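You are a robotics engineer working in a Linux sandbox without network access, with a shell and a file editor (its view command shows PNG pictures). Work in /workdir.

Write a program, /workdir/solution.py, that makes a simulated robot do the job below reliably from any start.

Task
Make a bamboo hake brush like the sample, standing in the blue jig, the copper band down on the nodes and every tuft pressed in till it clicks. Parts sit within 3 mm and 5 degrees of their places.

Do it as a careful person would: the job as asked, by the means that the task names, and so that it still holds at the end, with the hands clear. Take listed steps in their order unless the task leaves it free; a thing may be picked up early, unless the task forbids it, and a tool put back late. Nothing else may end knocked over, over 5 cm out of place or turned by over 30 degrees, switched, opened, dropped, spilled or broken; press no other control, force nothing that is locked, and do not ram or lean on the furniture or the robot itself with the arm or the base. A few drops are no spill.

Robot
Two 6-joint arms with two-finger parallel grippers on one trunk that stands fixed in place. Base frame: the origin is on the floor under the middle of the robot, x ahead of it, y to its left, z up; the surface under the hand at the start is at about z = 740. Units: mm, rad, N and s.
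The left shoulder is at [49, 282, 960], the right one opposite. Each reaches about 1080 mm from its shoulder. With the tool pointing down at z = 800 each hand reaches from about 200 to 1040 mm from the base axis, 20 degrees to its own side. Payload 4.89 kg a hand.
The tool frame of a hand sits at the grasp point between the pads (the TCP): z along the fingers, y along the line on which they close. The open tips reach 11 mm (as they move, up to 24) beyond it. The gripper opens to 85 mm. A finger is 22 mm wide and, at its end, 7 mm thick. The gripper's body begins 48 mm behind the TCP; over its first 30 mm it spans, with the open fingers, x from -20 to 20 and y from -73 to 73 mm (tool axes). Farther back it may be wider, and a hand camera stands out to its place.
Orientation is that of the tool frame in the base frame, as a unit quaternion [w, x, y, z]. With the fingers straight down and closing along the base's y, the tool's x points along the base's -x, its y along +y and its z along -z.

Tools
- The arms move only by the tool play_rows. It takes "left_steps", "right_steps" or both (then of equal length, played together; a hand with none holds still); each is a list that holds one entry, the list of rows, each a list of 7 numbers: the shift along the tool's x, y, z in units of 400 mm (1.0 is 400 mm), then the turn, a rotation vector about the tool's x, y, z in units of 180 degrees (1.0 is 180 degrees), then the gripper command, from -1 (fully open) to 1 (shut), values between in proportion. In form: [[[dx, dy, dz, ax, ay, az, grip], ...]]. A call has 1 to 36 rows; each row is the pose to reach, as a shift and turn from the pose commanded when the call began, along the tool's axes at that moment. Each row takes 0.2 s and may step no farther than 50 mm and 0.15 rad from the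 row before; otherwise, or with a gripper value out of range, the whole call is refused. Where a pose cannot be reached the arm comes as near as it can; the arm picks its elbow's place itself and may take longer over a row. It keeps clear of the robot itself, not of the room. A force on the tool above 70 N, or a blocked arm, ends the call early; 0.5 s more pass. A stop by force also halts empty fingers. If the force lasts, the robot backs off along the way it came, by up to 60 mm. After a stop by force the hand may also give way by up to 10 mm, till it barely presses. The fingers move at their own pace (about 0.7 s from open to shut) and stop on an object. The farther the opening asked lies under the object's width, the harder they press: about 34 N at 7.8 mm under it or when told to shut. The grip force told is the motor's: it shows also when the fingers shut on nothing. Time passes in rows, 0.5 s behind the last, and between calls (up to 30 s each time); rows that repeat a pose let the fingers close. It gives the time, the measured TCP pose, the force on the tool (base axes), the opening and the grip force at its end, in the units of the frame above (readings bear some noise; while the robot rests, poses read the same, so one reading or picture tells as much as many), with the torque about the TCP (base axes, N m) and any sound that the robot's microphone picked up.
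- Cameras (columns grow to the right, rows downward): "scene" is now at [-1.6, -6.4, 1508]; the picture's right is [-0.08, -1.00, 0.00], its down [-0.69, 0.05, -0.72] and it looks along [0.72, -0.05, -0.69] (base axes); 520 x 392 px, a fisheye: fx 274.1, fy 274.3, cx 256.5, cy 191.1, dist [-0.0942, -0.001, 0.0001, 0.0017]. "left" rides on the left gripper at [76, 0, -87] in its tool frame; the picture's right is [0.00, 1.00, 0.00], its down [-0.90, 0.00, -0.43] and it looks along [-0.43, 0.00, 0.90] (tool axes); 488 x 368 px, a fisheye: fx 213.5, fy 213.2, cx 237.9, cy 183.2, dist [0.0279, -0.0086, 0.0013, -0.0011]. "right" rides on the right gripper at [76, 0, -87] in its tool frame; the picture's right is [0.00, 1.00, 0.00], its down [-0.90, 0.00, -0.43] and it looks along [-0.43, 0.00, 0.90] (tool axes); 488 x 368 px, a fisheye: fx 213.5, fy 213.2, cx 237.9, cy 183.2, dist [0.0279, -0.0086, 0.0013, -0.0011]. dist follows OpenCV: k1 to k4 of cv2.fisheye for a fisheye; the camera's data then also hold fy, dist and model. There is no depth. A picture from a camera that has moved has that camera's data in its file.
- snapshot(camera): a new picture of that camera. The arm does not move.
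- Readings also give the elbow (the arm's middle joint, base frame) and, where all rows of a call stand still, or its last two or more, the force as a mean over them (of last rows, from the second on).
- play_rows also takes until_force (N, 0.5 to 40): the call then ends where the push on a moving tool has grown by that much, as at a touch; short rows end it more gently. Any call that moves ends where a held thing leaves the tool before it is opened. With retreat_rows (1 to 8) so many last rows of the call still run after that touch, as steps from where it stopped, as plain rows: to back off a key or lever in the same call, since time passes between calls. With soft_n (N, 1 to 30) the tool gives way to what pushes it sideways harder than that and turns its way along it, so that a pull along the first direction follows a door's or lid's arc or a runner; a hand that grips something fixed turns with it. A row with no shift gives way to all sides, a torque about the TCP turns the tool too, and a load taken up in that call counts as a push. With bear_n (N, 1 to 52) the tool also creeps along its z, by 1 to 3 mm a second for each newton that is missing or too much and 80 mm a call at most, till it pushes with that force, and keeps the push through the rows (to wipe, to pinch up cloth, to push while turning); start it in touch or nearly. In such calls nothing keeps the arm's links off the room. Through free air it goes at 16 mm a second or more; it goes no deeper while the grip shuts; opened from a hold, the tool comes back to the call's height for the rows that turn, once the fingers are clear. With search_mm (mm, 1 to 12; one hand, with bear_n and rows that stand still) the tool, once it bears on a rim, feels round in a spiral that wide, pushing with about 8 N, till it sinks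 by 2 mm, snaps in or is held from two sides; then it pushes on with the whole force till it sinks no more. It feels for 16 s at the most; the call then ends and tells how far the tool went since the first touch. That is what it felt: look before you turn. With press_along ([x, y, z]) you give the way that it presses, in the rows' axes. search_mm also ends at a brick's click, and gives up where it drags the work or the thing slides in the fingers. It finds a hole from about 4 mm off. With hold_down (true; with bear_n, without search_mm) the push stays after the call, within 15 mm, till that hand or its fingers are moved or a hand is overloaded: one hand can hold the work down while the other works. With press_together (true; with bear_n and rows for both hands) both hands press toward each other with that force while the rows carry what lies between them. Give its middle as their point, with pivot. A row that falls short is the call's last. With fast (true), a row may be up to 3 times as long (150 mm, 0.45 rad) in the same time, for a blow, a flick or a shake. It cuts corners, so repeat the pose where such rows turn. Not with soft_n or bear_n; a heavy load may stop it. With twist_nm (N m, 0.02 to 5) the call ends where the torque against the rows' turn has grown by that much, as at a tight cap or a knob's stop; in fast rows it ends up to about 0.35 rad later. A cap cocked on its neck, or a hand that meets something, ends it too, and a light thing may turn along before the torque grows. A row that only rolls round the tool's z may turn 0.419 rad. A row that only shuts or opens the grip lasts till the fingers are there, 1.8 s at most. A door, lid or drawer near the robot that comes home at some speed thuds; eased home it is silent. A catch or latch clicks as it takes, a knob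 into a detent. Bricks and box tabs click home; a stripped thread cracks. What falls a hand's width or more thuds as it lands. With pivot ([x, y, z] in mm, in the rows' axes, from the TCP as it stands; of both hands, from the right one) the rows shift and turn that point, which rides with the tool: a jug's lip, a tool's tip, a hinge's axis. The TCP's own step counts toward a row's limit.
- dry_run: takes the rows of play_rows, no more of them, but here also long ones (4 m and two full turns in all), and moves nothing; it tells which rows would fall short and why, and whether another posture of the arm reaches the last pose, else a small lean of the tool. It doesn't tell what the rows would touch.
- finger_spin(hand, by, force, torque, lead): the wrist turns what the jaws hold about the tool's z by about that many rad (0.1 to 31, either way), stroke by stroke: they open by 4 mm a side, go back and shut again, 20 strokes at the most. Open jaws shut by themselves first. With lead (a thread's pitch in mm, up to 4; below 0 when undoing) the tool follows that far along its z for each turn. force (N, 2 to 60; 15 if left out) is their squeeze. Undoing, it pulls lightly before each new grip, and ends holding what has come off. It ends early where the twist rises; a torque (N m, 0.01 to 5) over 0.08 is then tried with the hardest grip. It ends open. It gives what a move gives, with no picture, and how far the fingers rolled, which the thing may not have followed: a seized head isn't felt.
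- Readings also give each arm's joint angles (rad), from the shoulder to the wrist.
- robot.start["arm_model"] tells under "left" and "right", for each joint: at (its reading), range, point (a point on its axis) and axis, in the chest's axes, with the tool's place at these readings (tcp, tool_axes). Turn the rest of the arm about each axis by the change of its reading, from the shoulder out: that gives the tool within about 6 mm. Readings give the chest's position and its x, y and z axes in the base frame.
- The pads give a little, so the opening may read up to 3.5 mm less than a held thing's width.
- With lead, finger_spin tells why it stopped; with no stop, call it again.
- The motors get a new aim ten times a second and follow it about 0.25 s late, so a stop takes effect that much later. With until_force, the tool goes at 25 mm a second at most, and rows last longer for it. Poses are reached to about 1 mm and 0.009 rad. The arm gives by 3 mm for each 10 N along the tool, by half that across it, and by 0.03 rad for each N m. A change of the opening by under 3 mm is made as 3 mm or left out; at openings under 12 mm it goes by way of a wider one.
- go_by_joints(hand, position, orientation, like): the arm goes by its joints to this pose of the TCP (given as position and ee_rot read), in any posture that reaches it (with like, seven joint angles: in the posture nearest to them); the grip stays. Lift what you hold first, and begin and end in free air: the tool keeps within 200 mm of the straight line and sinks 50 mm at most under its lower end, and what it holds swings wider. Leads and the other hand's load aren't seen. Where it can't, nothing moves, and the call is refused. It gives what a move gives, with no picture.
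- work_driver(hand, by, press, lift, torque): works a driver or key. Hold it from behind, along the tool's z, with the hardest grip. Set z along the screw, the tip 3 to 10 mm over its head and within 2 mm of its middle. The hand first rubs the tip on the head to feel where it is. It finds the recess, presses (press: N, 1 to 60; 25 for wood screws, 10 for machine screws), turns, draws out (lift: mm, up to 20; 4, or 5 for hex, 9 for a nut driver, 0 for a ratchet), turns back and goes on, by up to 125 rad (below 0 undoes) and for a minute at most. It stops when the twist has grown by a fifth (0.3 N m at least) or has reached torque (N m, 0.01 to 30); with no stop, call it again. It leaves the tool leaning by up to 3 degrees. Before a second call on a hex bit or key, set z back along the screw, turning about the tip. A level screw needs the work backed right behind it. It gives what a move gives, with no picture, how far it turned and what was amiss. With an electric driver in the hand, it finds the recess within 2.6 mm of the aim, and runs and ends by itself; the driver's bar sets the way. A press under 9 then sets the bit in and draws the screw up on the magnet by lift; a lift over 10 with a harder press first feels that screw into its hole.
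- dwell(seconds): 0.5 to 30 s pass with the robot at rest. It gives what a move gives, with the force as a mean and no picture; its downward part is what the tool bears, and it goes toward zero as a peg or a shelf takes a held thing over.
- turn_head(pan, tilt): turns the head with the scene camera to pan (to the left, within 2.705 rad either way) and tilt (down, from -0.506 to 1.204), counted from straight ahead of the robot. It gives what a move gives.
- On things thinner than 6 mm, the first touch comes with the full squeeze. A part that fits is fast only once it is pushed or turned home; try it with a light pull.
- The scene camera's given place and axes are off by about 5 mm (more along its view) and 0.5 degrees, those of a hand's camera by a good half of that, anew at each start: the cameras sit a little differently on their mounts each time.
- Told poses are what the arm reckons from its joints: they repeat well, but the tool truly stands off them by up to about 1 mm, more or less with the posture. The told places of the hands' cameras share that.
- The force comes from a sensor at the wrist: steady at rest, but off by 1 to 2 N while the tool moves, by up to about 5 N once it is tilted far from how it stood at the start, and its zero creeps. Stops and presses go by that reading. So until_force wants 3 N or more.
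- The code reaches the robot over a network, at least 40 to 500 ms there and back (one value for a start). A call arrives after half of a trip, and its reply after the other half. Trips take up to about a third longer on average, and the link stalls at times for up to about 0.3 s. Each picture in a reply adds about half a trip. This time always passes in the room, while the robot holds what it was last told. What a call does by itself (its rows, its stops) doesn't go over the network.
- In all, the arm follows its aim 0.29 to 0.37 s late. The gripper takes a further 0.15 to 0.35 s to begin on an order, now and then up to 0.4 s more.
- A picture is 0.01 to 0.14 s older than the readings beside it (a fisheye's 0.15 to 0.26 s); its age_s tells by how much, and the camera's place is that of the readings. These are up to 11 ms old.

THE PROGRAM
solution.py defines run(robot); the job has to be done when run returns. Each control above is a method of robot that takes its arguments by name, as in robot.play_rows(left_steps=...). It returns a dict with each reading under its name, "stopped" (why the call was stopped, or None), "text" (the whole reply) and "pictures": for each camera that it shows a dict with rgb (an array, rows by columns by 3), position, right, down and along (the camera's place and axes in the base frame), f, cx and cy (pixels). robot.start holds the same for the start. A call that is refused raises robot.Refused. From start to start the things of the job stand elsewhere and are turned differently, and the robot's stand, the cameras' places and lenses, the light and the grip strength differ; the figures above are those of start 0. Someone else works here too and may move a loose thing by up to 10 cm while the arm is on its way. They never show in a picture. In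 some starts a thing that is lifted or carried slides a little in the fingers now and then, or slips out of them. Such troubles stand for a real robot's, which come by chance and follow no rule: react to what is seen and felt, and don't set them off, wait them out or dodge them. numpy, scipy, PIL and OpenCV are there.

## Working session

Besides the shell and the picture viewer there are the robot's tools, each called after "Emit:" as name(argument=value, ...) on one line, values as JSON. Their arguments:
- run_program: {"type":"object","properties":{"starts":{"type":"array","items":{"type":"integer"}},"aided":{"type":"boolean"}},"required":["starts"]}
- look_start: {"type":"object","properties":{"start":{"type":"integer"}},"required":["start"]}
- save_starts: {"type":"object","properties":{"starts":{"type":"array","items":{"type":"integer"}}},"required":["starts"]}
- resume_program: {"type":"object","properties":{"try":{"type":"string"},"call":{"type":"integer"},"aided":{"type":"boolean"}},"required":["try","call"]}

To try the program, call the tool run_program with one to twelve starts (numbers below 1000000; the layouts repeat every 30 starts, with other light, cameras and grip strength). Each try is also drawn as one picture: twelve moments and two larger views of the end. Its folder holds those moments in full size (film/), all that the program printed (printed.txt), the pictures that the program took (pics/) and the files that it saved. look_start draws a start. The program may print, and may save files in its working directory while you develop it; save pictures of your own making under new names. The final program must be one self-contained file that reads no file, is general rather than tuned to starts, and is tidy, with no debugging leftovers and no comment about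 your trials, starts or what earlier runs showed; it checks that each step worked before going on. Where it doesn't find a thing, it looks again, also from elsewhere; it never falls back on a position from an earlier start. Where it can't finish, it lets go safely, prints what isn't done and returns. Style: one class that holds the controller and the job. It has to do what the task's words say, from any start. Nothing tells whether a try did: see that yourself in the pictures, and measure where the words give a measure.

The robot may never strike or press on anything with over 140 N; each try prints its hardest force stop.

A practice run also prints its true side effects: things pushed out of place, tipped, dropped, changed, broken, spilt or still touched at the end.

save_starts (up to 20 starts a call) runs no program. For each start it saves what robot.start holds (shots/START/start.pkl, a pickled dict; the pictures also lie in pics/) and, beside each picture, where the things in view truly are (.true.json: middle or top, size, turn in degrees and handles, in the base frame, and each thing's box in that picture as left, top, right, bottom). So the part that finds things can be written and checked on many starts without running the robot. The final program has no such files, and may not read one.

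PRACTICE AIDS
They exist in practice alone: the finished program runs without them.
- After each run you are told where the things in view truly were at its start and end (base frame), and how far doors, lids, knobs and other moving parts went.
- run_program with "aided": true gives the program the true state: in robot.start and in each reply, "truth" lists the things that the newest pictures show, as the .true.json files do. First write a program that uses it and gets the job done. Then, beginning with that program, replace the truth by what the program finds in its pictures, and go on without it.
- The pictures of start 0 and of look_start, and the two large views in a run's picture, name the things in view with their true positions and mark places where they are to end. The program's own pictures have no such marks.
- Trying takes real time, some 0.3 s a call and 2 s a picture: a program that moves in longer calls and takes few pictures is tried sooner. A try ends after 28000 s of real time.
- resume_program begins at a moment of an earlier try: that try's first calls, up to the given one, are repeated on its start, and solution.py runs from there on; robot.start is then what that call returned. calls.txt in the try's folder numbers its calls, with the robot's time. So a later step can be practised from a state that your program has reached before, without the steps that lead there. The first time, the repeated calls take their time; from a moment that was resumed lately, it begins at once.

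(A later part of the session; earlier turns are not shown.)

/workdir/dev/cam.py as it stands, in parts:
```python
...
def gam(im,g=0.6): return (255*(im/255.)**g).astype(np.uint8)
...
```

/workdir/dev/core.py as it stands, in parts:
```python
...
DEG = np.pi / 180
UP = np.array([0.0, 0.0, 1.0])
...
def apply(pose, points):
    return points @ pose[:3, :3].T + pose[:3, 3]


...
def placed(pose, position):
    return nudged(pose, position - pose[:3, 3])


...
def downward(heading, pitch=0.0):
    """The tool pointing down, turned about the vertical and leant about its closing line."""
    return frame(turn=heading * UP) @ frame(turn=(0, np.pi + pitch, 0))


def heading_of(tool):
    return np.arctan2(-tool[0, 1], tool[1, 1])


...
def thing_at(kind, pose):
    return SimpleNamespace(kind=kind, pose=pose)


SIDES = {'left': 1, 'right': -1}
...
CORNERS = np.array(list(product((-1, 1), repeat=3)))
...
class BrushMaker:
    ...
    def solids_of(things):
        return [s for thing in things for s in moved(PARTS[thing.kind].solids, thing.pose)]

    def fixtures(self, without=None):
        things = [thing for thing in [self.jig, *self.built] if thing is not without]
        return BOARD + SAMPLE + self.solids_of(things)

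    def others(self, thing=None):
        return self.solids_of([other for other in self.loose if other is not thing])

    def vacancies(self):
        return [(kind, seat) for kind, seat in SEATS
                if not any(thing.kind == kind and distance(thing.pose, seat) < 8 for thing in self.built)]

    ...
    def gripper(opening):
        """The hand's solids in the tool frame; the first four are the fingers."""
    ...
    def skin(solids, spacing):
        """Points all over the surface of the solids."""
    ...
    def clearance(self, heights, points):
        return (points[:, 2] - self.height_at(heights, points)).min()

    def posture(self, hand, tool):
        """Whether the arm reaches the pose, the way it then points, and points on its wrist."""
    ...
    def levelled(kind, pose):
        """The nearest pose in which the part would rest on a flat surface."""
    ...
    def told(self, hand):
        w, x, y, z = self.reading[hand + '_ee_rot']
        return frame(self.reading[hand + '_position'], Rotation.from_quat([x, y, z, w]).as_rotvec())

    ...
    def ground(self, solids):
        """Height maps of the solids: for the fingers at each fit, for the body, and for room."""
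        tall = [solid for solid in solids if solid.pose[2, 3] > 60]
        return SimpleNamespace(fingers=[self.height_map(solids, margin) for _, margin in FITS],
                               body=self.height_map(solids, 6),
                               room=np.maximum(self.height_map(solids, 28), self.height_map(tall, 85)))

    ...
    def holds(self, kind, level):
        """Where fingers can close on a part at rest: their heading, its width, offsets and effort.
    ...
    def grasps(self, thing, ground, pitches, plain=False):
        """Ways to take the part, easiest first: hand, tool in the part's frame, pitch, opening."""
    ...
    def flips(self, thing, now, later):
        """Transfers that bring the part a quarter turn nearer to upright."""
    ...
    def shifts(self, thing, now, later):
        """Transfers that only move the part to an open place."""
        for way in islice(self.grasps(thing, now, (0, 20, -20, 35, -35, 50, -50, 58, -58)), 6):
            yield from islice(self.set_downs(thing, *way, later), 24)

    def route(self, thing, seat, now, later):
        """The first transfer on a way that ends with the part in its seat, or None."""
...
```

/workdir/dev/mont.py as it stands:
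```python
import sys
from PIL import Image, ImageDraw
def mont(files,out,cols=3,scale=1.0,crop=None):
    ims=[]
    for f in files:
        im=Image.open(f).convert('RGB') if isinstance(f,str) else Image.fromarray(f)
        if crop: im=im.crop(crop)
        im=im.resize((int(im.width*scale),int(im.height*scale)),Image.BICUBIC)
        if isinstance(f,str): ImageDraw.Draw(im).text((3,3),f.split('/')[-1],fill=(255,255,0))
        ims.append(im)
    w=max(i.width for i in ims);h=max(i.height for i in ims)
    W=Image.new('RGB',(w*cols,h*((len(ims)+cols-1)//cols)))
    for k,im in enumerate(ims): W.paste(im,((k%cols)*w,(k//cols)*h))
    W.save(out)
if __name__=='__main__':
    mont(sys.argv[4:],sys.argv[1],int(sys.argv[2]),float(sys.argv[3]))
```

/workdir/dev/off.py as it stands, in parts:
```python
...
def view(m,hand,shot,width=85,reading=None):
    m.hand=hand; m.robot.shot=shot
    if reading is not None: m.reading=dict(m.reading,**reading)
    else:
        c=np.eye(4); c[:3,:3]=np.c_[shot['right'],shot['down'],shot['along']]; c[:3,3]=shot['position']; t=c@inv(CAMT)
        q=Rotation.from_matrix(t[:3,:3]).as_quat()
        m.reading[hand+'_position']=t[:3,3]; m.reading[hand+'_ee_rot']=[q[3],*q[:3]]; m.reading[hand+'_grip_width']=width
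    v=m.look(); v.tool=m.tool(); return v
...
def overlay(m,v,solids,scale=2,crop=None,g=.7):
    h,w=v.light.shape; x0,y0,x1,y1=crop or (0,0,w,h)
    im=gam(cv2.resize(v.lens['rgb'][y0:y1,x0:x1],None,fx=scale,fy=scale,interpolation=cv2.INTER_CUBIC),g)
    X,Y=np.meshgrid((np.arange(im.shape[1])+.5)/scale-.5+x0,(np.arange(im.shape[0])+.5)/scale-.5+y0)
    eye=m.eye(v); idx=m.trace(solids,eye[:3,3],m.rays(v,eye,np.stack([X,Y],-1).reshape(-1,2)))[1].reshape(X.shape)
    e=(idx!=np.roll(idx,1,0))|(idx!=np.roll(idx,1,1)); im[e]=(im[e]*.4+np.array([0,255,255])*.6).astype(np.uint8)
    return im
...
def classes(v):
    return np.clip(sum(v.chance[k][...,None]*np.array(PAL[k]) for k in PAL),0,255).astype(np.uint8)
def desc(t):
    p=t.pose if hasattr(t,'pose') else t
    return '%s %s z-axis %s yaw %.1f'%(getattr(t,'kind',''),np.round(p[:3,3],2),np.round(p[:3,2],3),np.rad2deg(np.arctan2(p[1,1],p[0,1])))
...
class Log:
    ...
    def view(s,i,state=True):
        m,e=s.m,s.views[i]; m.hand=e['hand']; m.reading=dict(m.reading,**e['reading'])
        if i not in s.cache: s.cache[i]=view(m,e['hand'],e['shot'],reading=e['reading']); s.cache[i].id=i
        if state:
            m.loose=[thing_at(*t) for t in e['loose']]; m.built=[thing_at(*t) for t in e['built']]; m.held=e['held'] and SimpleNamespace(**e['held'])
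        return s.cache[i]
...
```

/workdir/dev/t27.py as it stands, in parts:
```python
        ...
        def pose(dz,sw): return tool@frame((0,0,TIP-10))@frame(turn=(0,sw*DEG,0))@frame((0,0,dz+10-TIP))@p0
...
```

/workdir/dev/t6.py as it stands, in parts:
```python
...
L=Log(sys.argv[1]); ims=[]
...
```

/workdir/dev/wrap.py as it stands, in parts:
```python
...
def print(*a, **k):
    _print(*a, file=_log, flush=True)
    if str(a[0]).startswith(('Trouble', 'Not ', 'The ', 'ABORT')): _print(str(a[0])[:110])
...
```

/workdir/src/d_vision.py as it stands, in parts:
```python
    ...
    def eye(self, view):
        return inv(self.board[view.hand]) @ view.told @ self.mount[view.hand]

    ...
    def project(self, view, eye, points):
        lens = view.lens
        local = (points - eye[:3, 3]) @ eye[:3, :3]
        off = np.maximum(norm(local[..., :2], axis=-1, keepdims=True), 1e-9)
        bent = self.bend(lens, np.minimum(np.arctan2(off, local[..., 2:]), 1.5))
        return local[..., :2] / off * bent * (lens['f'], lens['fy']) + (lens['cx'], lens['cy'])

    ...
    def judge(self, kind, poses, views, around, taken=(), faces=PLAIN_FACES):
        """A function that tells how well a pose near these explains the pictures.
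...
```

```bash
cd /workdir; export OMP_NUM_THREADS=1 OPENBLAS_NUM_THREADS=1; cat dev/t6.py; cat > dev/t32.py <<'E'
# pictures only, several runs: RUN:START=id,id
from off import *
ims=[]
for a in sys.argv[1:]:
    r,ids=a.split('='); L=Log(r); m=L.m
    for i in map(int,ids.split(',')):
        v=L.view(i); im=overlay(m,v,m.solids_of(m.loose),1,(0,0,488,300)) if os.environ.get('OV') else gam(v.lens['rgb'][:300],.8).copy()
        cv2.putText(im,f'{r} {i}',(3,14),0,.5,(255,255,255)); ims.append(im)
while len(ims)%3: ims.append(0*ims[0])
cv2.imwrite('v/a.png',np.vstack([np.hstack(ims[k:k+3]) for k in range(0,len(ims),3)])[...,::-1])
E
grep -E "stock|measure" runs/017_start9/log.txt | cut -c1-60 | sed -n 12,40p | tr '\n' ';'; echo; grep -E "stock|CHOOSE|Trouble|drop" runs/017_start17/log.txt | cut -c1-150
```

```text
from off import *
L=Log(sys.argv[1]); ims=[]
for i in map(int,sys.argv[2:]):
    v=L.view(i); ims+=[gam(v.lens['rgb'],.8),classes(v)]
cv2.imwrite('v/a.png',np.vstack([np.hstack(ims[k:k+4]) for k in range(0,len(ims),4)])[...,::-1])
 160.9 #73   measure [26] moved [-0.3   1.44  0.  ] [-39.3  ; 163.4 #75   measure [26, 27] moved [ 0.28 -0.16  0.  ] [-39; 186.7 #85 stock False views [28, 29] cpu 0.9; 192.2 #87 stock True views [28, 29, 30] cpu 1.2; 202.4 #90   measure [31] moved [0.97 0.68 0.  ] [-39.03 196; 204.9 #92   measure [31, 32] moved [ 0.36 -0.36  0.  ] [-38; 213.9 #96   remeasure 33 bar share 0.92 top [ 0.48  0.08 42; 227.0 #101   measure [34] moved [0.11 0.41 0.  ] [-38.89 24; 229.5 #103   measure [34, 35] moved [ 0.21 -0.16  0.  ] [-3; 238.5 #107   remeasure 36 bar share 0.85 top [ 0.65  0.   4; 254.2 #113   measure [37] moved [0.56 0.33 0.  ] [-38.44 29; 256.5 #115   measure [37, 38] moved [ 0.23 -0.04  0.  ] [-3; 265.9 #119   remeasure 39 bar share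 0.86 top [ 0.85  0.01 4; 279.1 #124   measure [40] moved [1.2  0.23 0.  ] [-37.8  34; 281.5 #126   measure [40, 41] moved [ 0.08 -0.13  0.  ] [-3; 291.0 #130   remeasure 42 bar share 0.66 top [ 1.09  0.04 4; 311.7 #137   measure [43] moved [0.22 2.07 0.  ] [-67.43 -4; 319.9 #139   measure [44] moved [0.15 0.19 0.  ] [-131.92  ; 322.3 #141   measure [44, 45] moved [ 0.24 -0.23  0.  ] [-1; 339.8 #150 stock True views [46, 47] cpu 0.3; 345.4 #152   measure [48] moved [-1.27  0.55  0.  ] [-132.2; 347.9 #154   measure [48, 49] moved [ 0.67 -0.38  0.  ] [-1; 369.5 #163   measure [51] moved [0.72 1.2  0.  ] [ -73.64 -; 373.4 #165   measure [51, 52] moved [ 0.1  -0.44  0.  ] [ -; 399.8 #176 stock True views [54, 55] cpu 0.3; 405.7 #180 stock True views [56, 57] cpu 0.1; 413.1 #184 stock True views [58, 59] cpu 0.1; 418.7 #188 stock True views [60, 61] cpu 0.0; 428.4 #192 stock False views [62, 63] cpu 0.1;
  83.4 #34 stock True views [1, 5, 6, 7, 11, 12, 13] cpu 5.7
  83.4 #34 CHOOSE bar [109.71 -58.3   14.  ] z[0. 0. 1.] y-157.5 right head 23 pitch -0 open 40.0 final cpu 0.0
 119.5 #47 CHOOSE pipe [-41. 148.  64.] z[0. 0. 1.] y90.0 right head -90 pitch -0 open 28.8 final cpu 0.3
 135.0 #53   test drop pipe row 8 of 11 [ -9.98  22.72 129.  ]
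Trouble: the part slipped out of the fingers.
 148.6 #60 stock False views [20, 21] cpu 0.5
 152.3 #62 stock False views [20, 21, 22] cpu 1.1
 156.4 #64 stock False views [20, 21, 22, 23] cpu 2.0
 162.2 #66 stock False views [21, 22, 23, 24] cpu 1.7
 168.5 #68 stock False views [22, 23, 24, 25] cpu 1.2
 174.3 #70 stock False views [23, 24, 25, 26] cpu 0.9
 178.2 #72 stock False views [24, 25, 26, 27] cpu 0.7
 183.6 #74 stock False views [25, 26, 27, 28] cpu 1.1
 189.2 #76 stock False views [26, 27, 28, 29] cpu 1.2
 198.3 #79 stock False views [27, 28, 29, 30] cpu 1.5
 202.8 #81 stock False views [28, 29, 30, 31] cpu 1.5
 212.2 #84 stock False views [29, 30, 31, 32] cpu 1.5
 218.3 #86 stock False views [30, 31, 32, 33] cpu 1.3
 226.6 #89 stock False views [31, 32, 33, 34] cpu 1.7
 232.8 #91 stock False views [32, 33, 34, 35] cpu 1.5
 241.2 #94 stock False views [33, 34, 35, 36] cpu 1.3
 245.4 #96 stock False views [34, 35, 36, 37] cpu 1.0
 252.8 #99 stock False views [35, 36, 37, 38] cpu 0.7
 256.5 #101 stock False views [36, 37, 38, 39] cpu 0.5
 264.2 #104 stock False views [37, 38, 39, 40] cpu 0.6
 269.6 #106 stock False views [38, 39, 40, 41] cpu 0.7
 277.1 #109 stock False views [39, 40, 41, 42] cpu 0.7
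 282.3 #111 stock False views [40, 41, 42, 43] cpu 0.7
 289.6 #114 stock False views [41, 42, 43, 44] cpu 0.7
 293.3 #116 stock False views [42, 43, 44, 45] cpu 0.6
 300.7 #119 stock True views [43, 44, 45, 46] cpu 0.8
 300.7 #119 CHOOSE pipe [-42. 197.  64.] z[0. 0. 1.] y90.0 left head -90 pitch -0 open 28.8 final cpu 0.3
 327.4 #130 CHOOSE pipe [-41. 244.  64.] z[0. 0. 1.] y90.0 left head -90 pitch -0 open 28.8 final cpu 0.2
 339.5 #136   test drop pipe row 5 of 13 [-41.13 243.68 129.  ]
Trouble: the part slipped out of the fingers.
 352.2 #143 stock True views [52, 53] cpu 0.2
 352.2 #143 CHOOSE pipe [-41. 244.  64.] z[0. 0. 1.] y90.0 left head -90 pitch -0 open 28.8 final cpu 0.2
 378.5 #154 CHOOSE pipe [-41. 292.  64.] z[0. 0. 1.] y90.0 left head -90 pitch -0 open 28.8 final cpu 0.1
 390.9 #160   test drop pipe row 10 of 14 [-11.79  93.37 129.  ]
Trouble: the part slipped out of the fingers.
 404.7 #167 stock True views [59, 60] cpu 0.6
 404.7 #167 CHOOSE pipe [-41. 340.  64.] z[0. 0. 1.] y90.0 left head -90 pitch -0 open 28.8 final cpu 0.1
 431.5 #178 CHOOSE pipe [-77.94 576.23  51.  ] z[0. 0. 1.] y90.0 left head -90 pitch -0 open 28.8 final cpu 0.1
Trouble: the pipe is not where it was.
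 444.4 #184 stock False views [65, 66] cpu 0.5
 448.1 #186 stock False views [65, 66, 67] cpu 0.7
 452.3 #188 stock False views [65, 66, 67, 68] cpu 1.1
 457.1 #190 stock False views [66, 67, 68, 69] cpu 1.0
 461.6 #192 stock False views [67, 68, 69, 70] cpu 1.2
 465.8 #194 stock False views [68, 69, 70, 71] cpu 1.2
 470.0 #196 stock False views [69, 70, 71, 72] cpu 1.3
 475.1 #198 stock False views [70, 71, 72, 73] cpu 1.1
 480.7 #200 stock False views [71, 72, 73, 74] cpu 0.9
 484.4 #202 stock False views [72, 73, 74, 75] cpu 0.9
 488.0 #204 stock False views [73, 74, 75, 76] cpu 0.9
 493.5 #206 stock False views [74, 75, 76, 77] cpu 1.0
 497.5 #208 stock False views [75, 76, 77, 78] cpu 1.1
 502.2 #210 stock False views [76, 77, 78, 79] cpu 1.1
 513.5 #214 stock False views [77, 78, 79, 80] cpu 0.9
 519.0 #216 stock False views [78, 79, 80, 81] cpu 1.0
 523.0 #218 stock False views [79, 80, 81, 82] cpu 0.9
 527.5 #220 stock False views [80, 81, 82, 83] cpu 1.1
 533.2 #222 stock False views [81, 82, 83, 84] cpu 1.0
 540.2 #225 stock False views [82, 83, 84, 85] cpu 1.5
 545.0 #227 stock False views [83, 84, 85, 86] cpu 0.9
 549.6 #229 stock False views [84, 85, 86, 87] cpu 1.1
 555.3 #231 stock False views [85, 86, 87, 88] cpu 1.0
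 562.3 #234 stock False views [86, 87, 88, 89] cpu 1.1
 566.5 #236 stock False views [87, 88, 89, 90] cpu 0.9
 571.0 #238 stock False views [88, 89, 90, 91] cpu 0.7
 576.5 #240 stock True views [89, 90, 91, 92] cpu 0.6
 576.5 #240 CHOOSE pipe [  7.54 142.44   6.5 ] z[0.07 1.   0.  ] y-94.2 right head -94 pitch -0 open 29.0 to [-100.   140.     6.5] z[0. 1. 0.] y-90.0
 586.4 #243 CHOOSE band [117.46 125.54   7.5 ] z[0. 0. 1.] y-173.4 right head 7 pitch -0 open 39.0 to [140.  105.    7.5] z[-0.  0.  1.] y-90.0 head 9
 615.4 #254 CHOOSE pipe [ 22.3  149.37   6.5 ] z[ 0.53 -0.85  0.  ] y121.9 right head 122 pitch 20 open 20.0 to [ 60.  175.    6.5] z[-0. -1.  0.] y88
Trouble: the pipe is not where it was.
 634.2 #262 stock False views [98, 99] cpu 0.4
 637.7 #264 stock False views [98, 99, 100] cpu 0.7
 641.4 #266 stock False views [98, 99, 100, 101] cpu 1.1
 646.2 #268 stock False views [99, 100, 101, 102] cpu 1.3
 650.6 #270 stock False views [100, 101, 102, 103] cpu 1.2
 655.4 #272 stock False views [101, 102, 103, 104] cpu 1.0
 661.0 #274 stock False views [102, 103, 104, 105] cpu 1.2
 666.8 #276 stock True views [103, 104, 105, 106] cpu 1.3
 666.8 #276 CHOOSE pipe [ -42.73 -272.22   22.5 ] z[-0.1  -0.99  0.  ] y84.3 right head -96 pitch 45 open 29.0 to [-100. -280.   60.] z[ 0. -0.  1.] y
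Trouble: the pipe is not where it was.
 684.2 #283 stock False views [108, 109] cpu 0.3
 687.7 #285 stock False views [108, 109, 110] cpu 0.4
 690.8 #287 stock False views [108, 109, 110, 111] cpu 0.4
 694.9 #289 stock False views [109, 110, 111, 112] cpu 0.6
 698.3 #291 stock False views [110, 111, 112, 113] cpu 0.7
 702.6 #293 stock False views [111, 112, 113, 114] cpu 0.7
 706.4 #295 stock True views [112, 113, 114, 115] cpu 0.6
 706.4 #295 CHOOSE pipe [ 27.33 146.16   6.5 ] z[ 0.75 -0.67  0.  ] y138.3 right head 138 pitch -45 open 20.0 to [ 60. 175.  60.] z[-0. -0.  1.] y135.
Trouble: no room to take a pipe.
 732.6 #304 stock False views [117, 118] cpu 0.4
 736.2 #306 stock False views [117, 118, 119] cpu 0.7
 739.9 #308 stock False views [117, 118, 119, 120] cpu 1.1
 744.5 #310 stock False views [118, 119, 120, 121] cpu 1.1
 748.6 #312 stock False views [119, 120, 121, 122] cpu 1.1
 752.7 #314 stock False views [120, 121, 122, 123] cpu 0.9
 757.8 #316 stock False views [121, 122, 123, 124] cpu 1.1
 763.9 #318 stock False views [122, 123, 124, 125] cpu 1.5
 775.5 #322 stock False views [123, 124, 125, 126] cpu 1.3
 781.3 #324 stock False views [124, 125, 126, 127] cpu 1.8
 789.2 #327 stock False views [125, 126, 127, 128] cpu 1.6
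 797.4 #330 stock False views [126, 127, 128, 129] cpu 1.3
 808.3 #334 stock False views [127, 128, 129, 130] cpu 1.0
 816.7 #337 stock False views [128, 129, 130, 131] cpu 0.8
 823.3 #340 stock False views [129, 130, 131, 132] cpu 0.7
 832.4 #344 stock False views [130, 131, 132, 133] cpu 0.8
 842.5 #348 stock False views [131, 132, 133, 134] cpu 0.8
 846.9 #350 stock False views [132, 133, 134, 135] cpu 0.9
 852.7 #353 stock False views [133, 134, 135, 136] cpu 0.8
 860.6 #356 stock False views [134, 135, 136, 137] cpu 0.7
 870.6 #360 stock False views [135, 136, 137, 138] cpu 0.8
 876.5 #363 stock False views [136, 137, 138, 139] cpu 0.7
 883.1 #366 stock False views [137, 138, 139, 140] cpu 0.8
 888.4 #368 stock False views [138, 139, 140, 141] cpu 0.7
 892.1 #370 stock False views [139, 140, 141, 142] cpu 0.5
 896.2 #372 stock False views [140, 141, 142, 143] cpu 0.4
 901.3 #374 stock False views [141, 142, 143, 144] cpu 0.4
 907.9 #377 stock True views [142, 143, 144, 145] cpu 0.4
 907.9 #377 CHOOSE pipe [ 11.98 137.51   6.5 ] z[ 0.31 -0.95  0.  ] y108.3 right head 108 pitch 20 open 20.0 to [ 60.  210.    6.5] z[ 0.71 -0.71  0. 
 916.6 #380 CHOOSE pipe [ 27.01 145.97   6.5 ] z[ 0.7  -0.71  0.  ] y134.7 right head 135 pitch -45 open 23.0 to [ 60. 140.  60.] z[0. 0. 1.] y135.0 h
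 920.4 #382 CHOOSE pipe [19.63 70.34 32.5 ] z[ 0.07 -1.    0.  ] y94.2 right head 94 pitch 20 open 29.0 to [ 80.  140.    6.5] z[-0. -1.  0.] y94.2 he
Trouble: the pipe is not where it was.
 940.4 #390 stock False views [149, 150] cpu 0.4
 944.0 #392 stock False views [149, 150, 151] cpu 0.9
 947.7 #394 stock False views [149, 150, 151, 152] cpu 1.0
 958.0 #398 stock False views [150, 151, 152, 153] cpu 1.1
 969.1 #402 stock False views [151, 152, 153, 154] cpu 0.9
 979.8 #406 stock False views [152, 153, 154, 155] cpu 1.1
 983.9 #408 stock False views [153, 154, 155, 156] cpu 1.1
 993.5 #412 stock False views [154, 155, 156, 157] cpu 1.4
 999.2 #414 stock False views [155, 156, 157, 158] cpu 1.2
1003.2 #416 stock True views [156, 157, 158, 159] cpu 1.0
1003.2 #416 CHOOSE pipe [ -42.62 -271.48   22.5 ] z[-0.13 -0.99  0.  ] y82.4 right head -98 pitch 45 open 29.0 to [-100. -280.   60.] z[-0. -0.  1.] y
Trouble: the pipe is not where it was.
1019.7 #423 stock False views [161, 162] cpu 0.2
1023.1 #425 stock False views [161, 162, 163] cpu 0.3
1026.1 #427 stock False views [161, 162, 163, 164] cpu 0.5
1030.2 #429 stock False views [162, 163, 164, 165] cpu 0.5
1033.5 #431 stock False views [163, 164, 165, 166] cpu 0.8
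1037.9 #433 stock False views [164, 165, 166, 167] cpu 0.7
1041.5 #435 stock True views [165, 166, 167, 168] cpu 0.4
1041.5 #435 CHOOSE pipe [ 26.  115.4   6.5] z[ 0.4  -0.92  0.  ] y113.3 right head 113 pitch 20 open 20.0 to [ 60.  210.    6.5] z[ 0.71 -0.71  0.  ] 
1050.0 #438 CHOOSE pipe [ 32.59 144.54   6.5 ] z[ 0.79 -0.61  0.  ] y142.1 right head 142 pitch -45 open 29.0 to [ 60. 175.  60.] z[ 0. -0.  1.] y135.
Trouble: the pipe is not where it was.
1068.4 #446 stock False views [171, 172] cpu 0.4
1072.0 #448 stock False views [171, 172, 173] cpu 0.8
1075.9 #450 stock False views [171, 172, 173, 174] cpu 1.2
1080.7 #452 stock False views [172, 173, 174, 175] cpu 1.0
1084.7 #454 stock False views [173, 174, 175, 176] cpu 1.0
1088.6 #456 stock False views [174, 175, 176, 177] cpu 0.9
1093.7 #458 stock False views [175, 176, 177, 178] cpu 1.0
1099.4 #460 stock False views [176, 177, 178, 179] cpu 1.3
1111.0 #464 stock False views [177, 178, 179, 180] cpu 1.2
1116.7 #466 stock False views [178, 179, 180, 181] cpu 1.1
1120.9 #468 stock False views [179, 180, 181, 182] cpu 1.0
1130.1 #472 stock False views [180, 181, 182, 183] cpu 1.1
1135.7 #474 stock False views [181, 182, 183, 184] cpu 0.9
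1144.0 #477 stock False views [182, 183, 184, 185] cpu 0.8
1150.7 #480 stock False views [183, 184, 185, 186] cpu 0.9
1159.9 #484 stock False views [184, 185, 186, 187] cpu 0.9
1163.8 #486 stock False views [185, 186, 187, 188] cpu 0.9
1168.3 #488 stock False views [186, 187, 188, 189] cpu 1.1
1174.3 #491 stock False views [187, 188, 189, 190] cpu 0.8
1178.1 #493 stock False views [188, 189, 190, 191] cpu 0.7
1188.1 #497 stock False views [189, 190, 191, 192] cpu 0.6
1195.6 #500 stock False views [190, 191, 192, 193] cpu 0.8
1202.5 #503 stock False views [191, 192, 193, 194] cpu 0.9
1209.5 #506 stock False views [192, 193, 194, 195] cpu 0.9
1213.4 #508 stock False views [193, 194, 195, 196] cpu 0.9
1217.8 #510 stock False views [194, 195, 196, 197] cpu 0.7
1223.1 #512 stock False views [195, 196, 197, 198] cpu 0.5
1229.7 #515 stock False views [196, 197, 198, 199] cpu 0.5
1233.1 #517 stock False views [197, 198, 199, 200] cpu 0.3
1237.0 #519 stock False views [198, 199, 200, 201] cpu 0.1
1241.7 #521 stock False views [199, 200, 201, 202] cpu 0.1
Trouble: a part is nowhere to be seen.
```

```bash
cd /workdir; export OMP_NUM_THREADS=1 OPENBLAS_NUM_THREADS=1; OV=1 python3 dev/t32.py 17:5=45,46 17:9=43,54 17:17=59,93,97,116,170
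```

```text
(no output)
```

View /workdir/v/a.png

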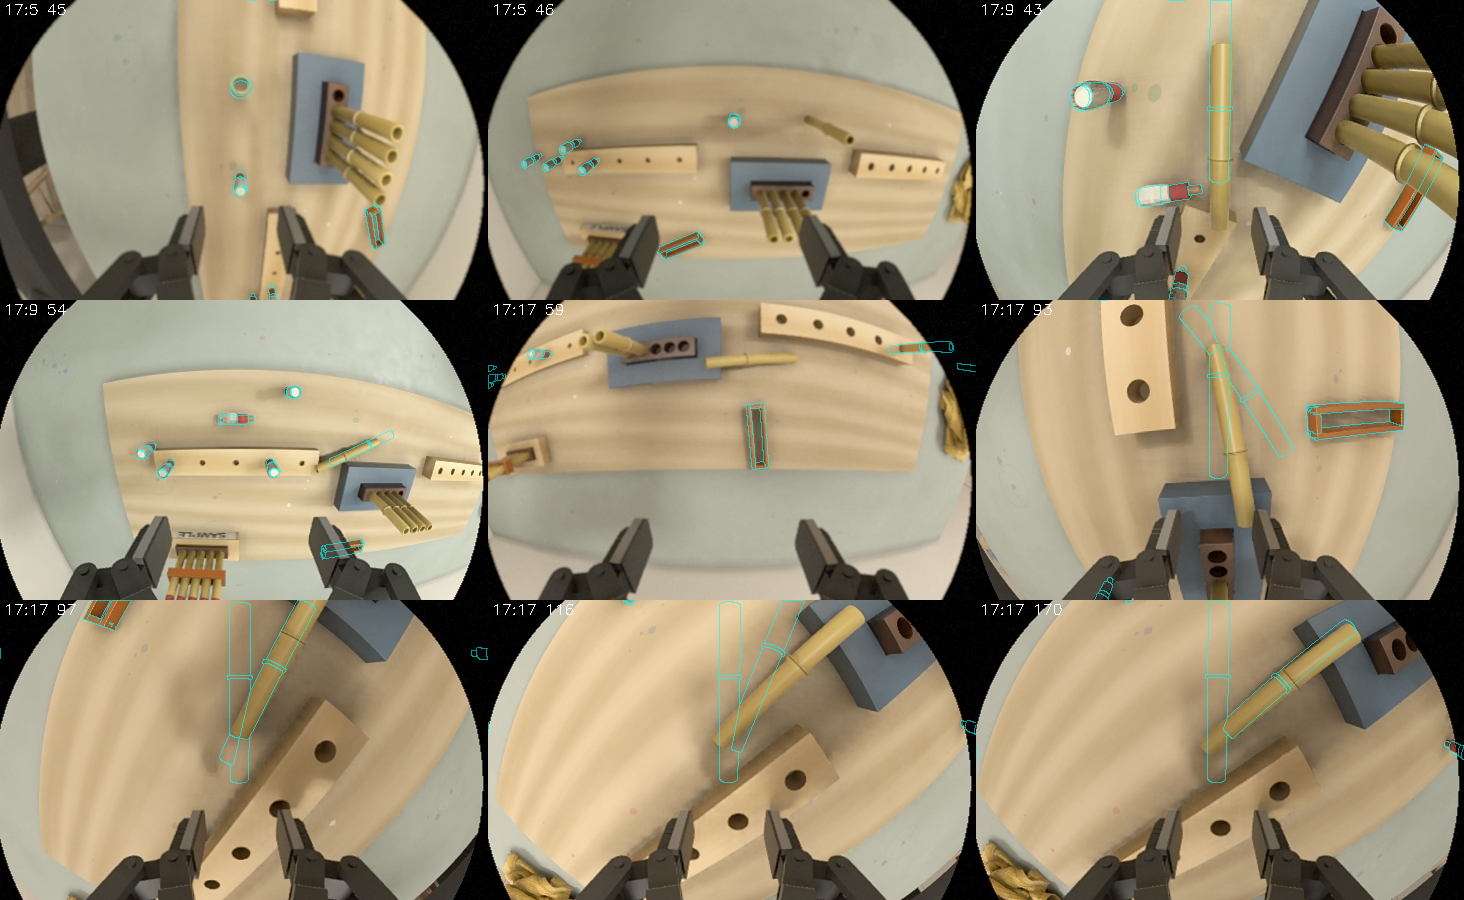

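```bash
cd /workdir; export OMP_NUM_THREADS=1 OPENBLAS_NUM_THREADS=1; grep -E "stock|CHOOSE|Trouble|drop|pipe \[-3" runs/017_start15/log.txt | cut -c1-170 | grep -v "pipe \[-39" | head -24; grep -n "no room" -B9 runs/017_start6/log.txt | cut -c1-170 | head -14;  grep -n "no room" -A5 runs/017_start6/log.txt | cut -c1-170 | tail -8
cat > dev/t33.py <<'E'
from off import *
L=Log('17:5'); m=L.m; ims=[]
for i in (36,45,48):
    v=L.view(i); th=min((t for t in m.loose if t.kind=='pipe'),key=lambda t:norm((t.pose-m.eye(v))[:2,3]))
    print(i,m.judge('pipe',[th.pose],[v],m.fixtures()+m.others(th))(th.pose))
    c=(210,58,270,118); ims.append(np.vstack([overlay(m,v,m.solids_of([th]),5,c),cv2.resize(classes(v)[c[1]:c[3],c[0]:c[2]],None,fx=5,fy=5,interpolation=0)]))
cv2.imwrite('v/a.png',np.hstack(ims)[...,::-1])
E
python3 dev/t33.py
```

```text
  74.9 #34 stock True views [1, 5, 6, 7, 11, 12, 13] cpu 4.2
  74.9 #34 CHOOSE bar [151.1  88.9  14. ] z[0. 0. 1.] y117.5 left head -62 pitch -0 open 40.0 final cpu 0.0
 107.7 #48 CHOOSE pipe [-40. 148.  64.] z[0. 0. 1.] y90.0 left head -90 pitch -0 open 28.8 final cpu 0.3
 117.0 #54   test drop pipe row 9 of 11 [  0.  -19.2 129. ]
Trouble: the part slipped out of the fingers.
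 133.5 #63 stock False views [20, 21] cpu 0.6
 141.2 #66 stock True views [20, 21, 22] cpu 0.3
 141.2 #66 CHOOSE pipe [-40. 196.  64.] z[0. 0. 1.] y90.0 left head -90 pitch -0 open 28.8 final cpu 0.3
 208.4 #99 CHOOSE pipe [-40. 340.  64.] z[0. 0. 1.] y90.0 left head -90 pitch -0 open 28.8 final cpu 0.1
Trouble: no room to take a pipe.
 244.6 #115 stock True views [35, 36] cpu 0.1
Trouble: no room to take a pipe.
 251.1 #119 stock True views [37, 38] cpu 0.1
Trouble: no room to take a pipe.
 259.9 #123 stock True views [39, 40] cpu 0.6
         pipe [-373.91   33.18   -2.5 ] z[0.5  0.87 0.  ] y-120.0  | est-true [ 0.1 -2.5 -2. ] yaw 154.0 tilt 89
 259.9 #123 CHOOSE pipe [-373.91   33.18   -2.5 ] z[0.5  0.87 0.  ] y-120.0 right head 60 pitch 45 open 29.0 to [-140.   35.   60.] z[0. 0. 1.] y-135.0 head 45 pitch -45 
Trouble: no room to take a pipe.
 279.4 #132 stock True views [42, 43] cpu 0.1
         pipe [-373.55   31.14   -2.5 ] z[-0.44 -0.9  -0.  ] y64.1  | est-true [ 0.3 -1.  -2. ] yaw 154.0 tilt 89
Trouble: no room to take a pipe.
 283.8 #136 stock True views [44, 45] cpu 0.0
         pipe [-373.55   31.14   -2.5 ] z[-0.44 -0.9  -0.  ] y64.1  | est-true [ 0.3 -1.  -2. ] yaw 154.0 tilt 89
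Trouble: no room to take a pipe.
187- 532.8 #250 CHOOSE tuft [-59.89   8.83   6.8 ] z[-0.92  0.39  0.  ] y-23.0 right head -23 pitch -45 open 29.6 to [-120.     0.    24.5] z[-0. -0.  1.] y-90.0 head -90
188- 534.9 #252   measure [73] moved [-0.53 -1.11  0.  ] [-60.42   7.72   6.8 ] z[-0.93  0.38  0.  ] y-22.2  | est-true [ -4.2  -0.4 -12.7] yaw -111.0 tilt 123
189- 540.0 #254   measure [73, 74] moved [0.59 0.16 0.  ] [-59.84   7.88   6.8 ] z[-0.9   0.43  0.  ] y-25.6  | est-true [ -3.6  -0.3 -12.7] yaw -111.0 tilt 123
190- 544.6 #256   picked True w 13.5 34.2  | est-true [ -3.7   1.8 -12.7] yaw -116.0 tilt 122
191- 544.6 #256   test drop tuft row 5 of 22 [-59.85   7.81  56.9 ]
192- 547.8 #259     !!SLID tuft [27.9   0.97 40.4 ] tilt 121 w 0.0 27.4 
193-Trouble: the part slipped out of the fingers.
194- 560.8 #265 stock True views [75, 76] cpu 0.2
195-         tuft [-56.94   0.95  24.5 ] z[ 0.  0. -1.] y90.0  | est-true [ 1.5 -0.4  6.4] yaw -109.0 tilt 121
196:Trouble: no room to take a tuft.
197- 596.3 #269 stock True views [77, 78] cpu 0.1
198-         tuft [-55.94  -4.05  24.5 ] z[ 0.  0. -1.] y90.0  | est-true [ 2.5 -5.4  6.4] yaw -109.0 tilt 121
199:Trouble: no room to take a tuft.
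200- 631.8 #273 stock True views [79, 80] cpu 0.1
200- 631.8 #273 stock True views [79, 80] cpu 0.1
201-         tuft [-49.94   1.95  24.5 ] z[ 0.  0. -1.] y90.0  | est-true [8.5 0.6 6.4] yaw -109.0 tilt 121
202:Trouble: no room to take a tuft.
203- 667.3 #277 stock True views [81, 82] cpu 0.3
204-         tuft [-63.35   5.22   6.8 ] z[-0.81  0.58  0.  ] y-35.6  | est-true [ -4.9   3.8 -11.3] yaw -109.0 tilt 121
205- 667.3 #277 CHOOSE tuft [-63.35   5.22   6.8 ] z[-0.81  0.58  0.  ] y-35.6 left head -36 pitch -45 open 29.6 to [-120.     0.    24.5] z[-0.  0.  1.] y-90.0 head -90 
206- 672.5 #279   measure [83] moved [ 3.35 -2.    0.  ] [-60.01   3.22   6.8 ] z[-0.81  0.59  0.  ] y-35.9  | est-true [ -1.6   1.8 -11.3] yaw -109.0 tilt 121
207- 677.5 #281   measure [83, 84] moved [ 0.21 -0.08  0.  ] [-59.8    3.14   6.8 ] z[-0.82  0.57  0.  ] y-35.1  | est-true [ -1.4   1.8 -11.3] yaw -109.0 tilt 121
36 (np.float64(430.7806667219847), np.float64(0.8419516668049618), np.float64(200.0))
45 (np.float64(-53.660751058873736), np.float64(0.18789336809004453), np.float64(192.0))
48 (np.float64(61.30365822398412), np.float64(0.34054717101632076), np.float64(192.0))
```

View /workdir/v/a.png

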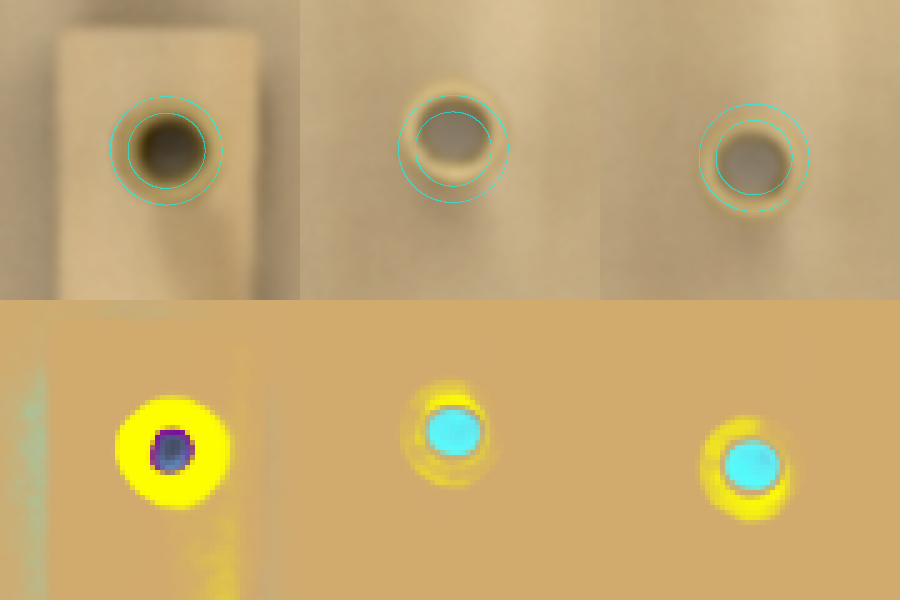

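```bash
cd /workdir; export OMP_NUM_THREADS=1 OPENBLAS_NUM_THREADS=1; cat > dev/t34.py <<'E'
from off import *
L=Log('17:15'); m=L.m; v=L.view(45); m.hand='right'; m.aims['right']=m.told('right')
th=[t for t in m.loose if t.kind=='pipe'][0]; print(desc(th)); seat=m.vacancies()[0][1]; g=m.ground(m.fixtures()+m.others(th))
print('grasps',[(h,p,round(heading_of(th.pose@gr)/DEG)) for h,gr,p,o in islice(m.grasps(th,g,(0,20,-20,35,-35,50,-50,58,-58)),6)])
S=list(m.shifts(th,g,g)); print(len(S)); 
for s in S[:30:3]: print(desc(s.goal), len(list(islice(m.flips(thing_at('pipe',s.goal),g,g),12))), m.route(thing_at('pipe',s.goal),seat,None,g) is not None)
print(len(list(m.flips(th,g,g))))
E
python3 dev/t34.py
cat > dev/t35.py <<'E'
from off import *
from multiprocessing import Pool
def one(d):
    run='%d:%s'%(int(d[5:8]),d.split('start')[1]); L=Log(run); m=L.m; out=[]
    for e in L.events:
        if e[0]=='measure' and e[1]=='pipe' and len(e[4])==2 and abs(e[3][2,2])>.7:
            for i in e[4]:
                v=L.view(i); top=e[3][:3,3]+60*UP
                light=lambda P:map_coordinates(v.light,m.project(v,m.eye(v),P).T[::-1],order=1,mode='nearest')
                ring=np.median(light(top+CORNERS[::2]*(3.9,3.9,0))); inner=light(top+CORNERS[::2]*(2,2,0)).min(); c=light(top[None])[0]
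                sh=m.judge('pipe',[e[3]],[v],m.fixtures())(e[3])[1]
                out.append((run,i,i==e[4][0],ring-c,ring-inner,sh))
    return out
if __name__=='__main__':
    R=sum(Pool(2).map(one,sorted(sum([glob.glob('runs/%03d_start*'%int(a)) for a in sys.argv[1:]],[]))),[])
    for first in (True,False):
        A=np.array([r[3:] for r in R if r[2]==first]); print(first,len(A),'\n',np.percentile(A,[0,2,10,50],axis=0).T)
    print(sorted([(round(r[4],2),r[0],r[1]) for r in R])[:8])
E
python3 dev/t35.py 14 16 17
```

```text
pipe [-373.55   31.14   -2.5 ] z-axis [-0.44 -0.9  -0.  ] yaw 64.1
grasps []
0
0
True 158 
 [[0.63 0.78 0.86 1.13]
 [0.69 0.86 0.98 1.33]
 [0.59 0.75 0.81 0.91]]
False 158 
 [[0.6  0.66 0.78 1.16]
 [0.85 0.88 0.99 1.31]
 [0.78 0.83 0.86 0.91]]
[(np.float32(0.69), '16:122', 31), (np.float32(0.76), '16:128', 24), (np.float32(0.84), '17:6', 48), (np.float32(0.85), '14:20', 23), (np.float32(0.85), '14:20', 33), (np.float32(0.85), '16:130', 35), (np.float32(0.86), '17:5', 23), (np.float32(0.86), '17:5', 29)]
```

```bash
cd /workdir; export OMP_NUM_THREADS=1 OPENBLAS_NUM_THREADS=1; cat >> dev/t34.py <<'E'
print([desc(t) for t in m.loose]); print(m.holds('pipe',m.levelled('pipe',th.pose))[:2], m.levelled('pipe',th.pose))
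E
python3 dev/t34.py | tail -7
```

```text
0
0
['tuft [ -41.  -292.    31.5] z-axis [0. 0. 1.] yaw 90.0', 'tuft [ -41.  -340.    31.5] z-axis [0. 0. 1.] yaw 90.0', 'tuft [ -72.99 -410.51   24.5 ] z-axis [0. 0. 1.] yaw 90.0', 'tuft [ -53.79 -378.08   24.5 ] z-axis [0. 0. 1.] yaw 90.0', 'tuft [-70.35 -82.6   24.5 ] z-axis [0. 0. 1.] yaw 90.0', 'band [  67.63 -193.43    7.5 ] z-axis [0. 0. 1.] yaw -176.2', 'pipe [-373.55   31.14   -2.5 ] z-axis [-0.44 -0.9  -0.  ] yaw 64.1']
[(np.float64(-2.022573839053152), np.float64(13.0), 0, np.float64(0.0)), (np.float64(-2.022573839053152), np.float64(13.0), 6, np.float64(1.5))] [[   0.9    -0.     -0.44 -373.55]
 [  -0.44   -0.     -0.9    31.14]
 [   0.      1.     -0.     -2.5 ]
 [   0.      0.      0.      1.  ]]
```

```bash
cd /workdir; export OMP_NUM_THREADS=1 OPENBLAS_NUM_THREADS=1; cat >> dev/t34.py <<'E'
for hand in SIDES:
  for hd in (64,-116):
    for pitch in (0,45,-45):
        tool=placed(downward(hd*DEG,pitch*DEG),(-373,31,17)); r,pan,w=m.posture(hand,tool); s=m.gripper(29)
        print(hand,hd,pitch,r,round(pan/DEG),m.clearance(g.fingers[0],apply(tool,m.skin(s[:4],3))).round(1),m.clearance(g.body,w).round(1), g.fingers[0][831,127])
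E
python3 dev/t34.py | tail -12
```

```text
left 64 0 True -45 2.1 218.0 -9.0
left 64 45 True -20 1.3 147.1 -9.0
left 64 -45 True -62 1.3 147.1 -9.0
left -116 0 True -45 2.1 218.0 -9.0
left -116 45 True -62 1.3 147.1 -9.0
left -116 -45 True -20 1.3 147.1 -9.0
right 64 0 True 47 2.1 218.0 -9.0
right 64 45 True 52 1.3 147.1 -9.0
right 64 -45 False 37 1.3 80.5 -9.0
right -116 0 False 47 2.1 218.0 -9.0
right -116 45 False 37 1.3 80.5 -9.0
right -116 -45 False 52 1.3 147.1 -9.0
```

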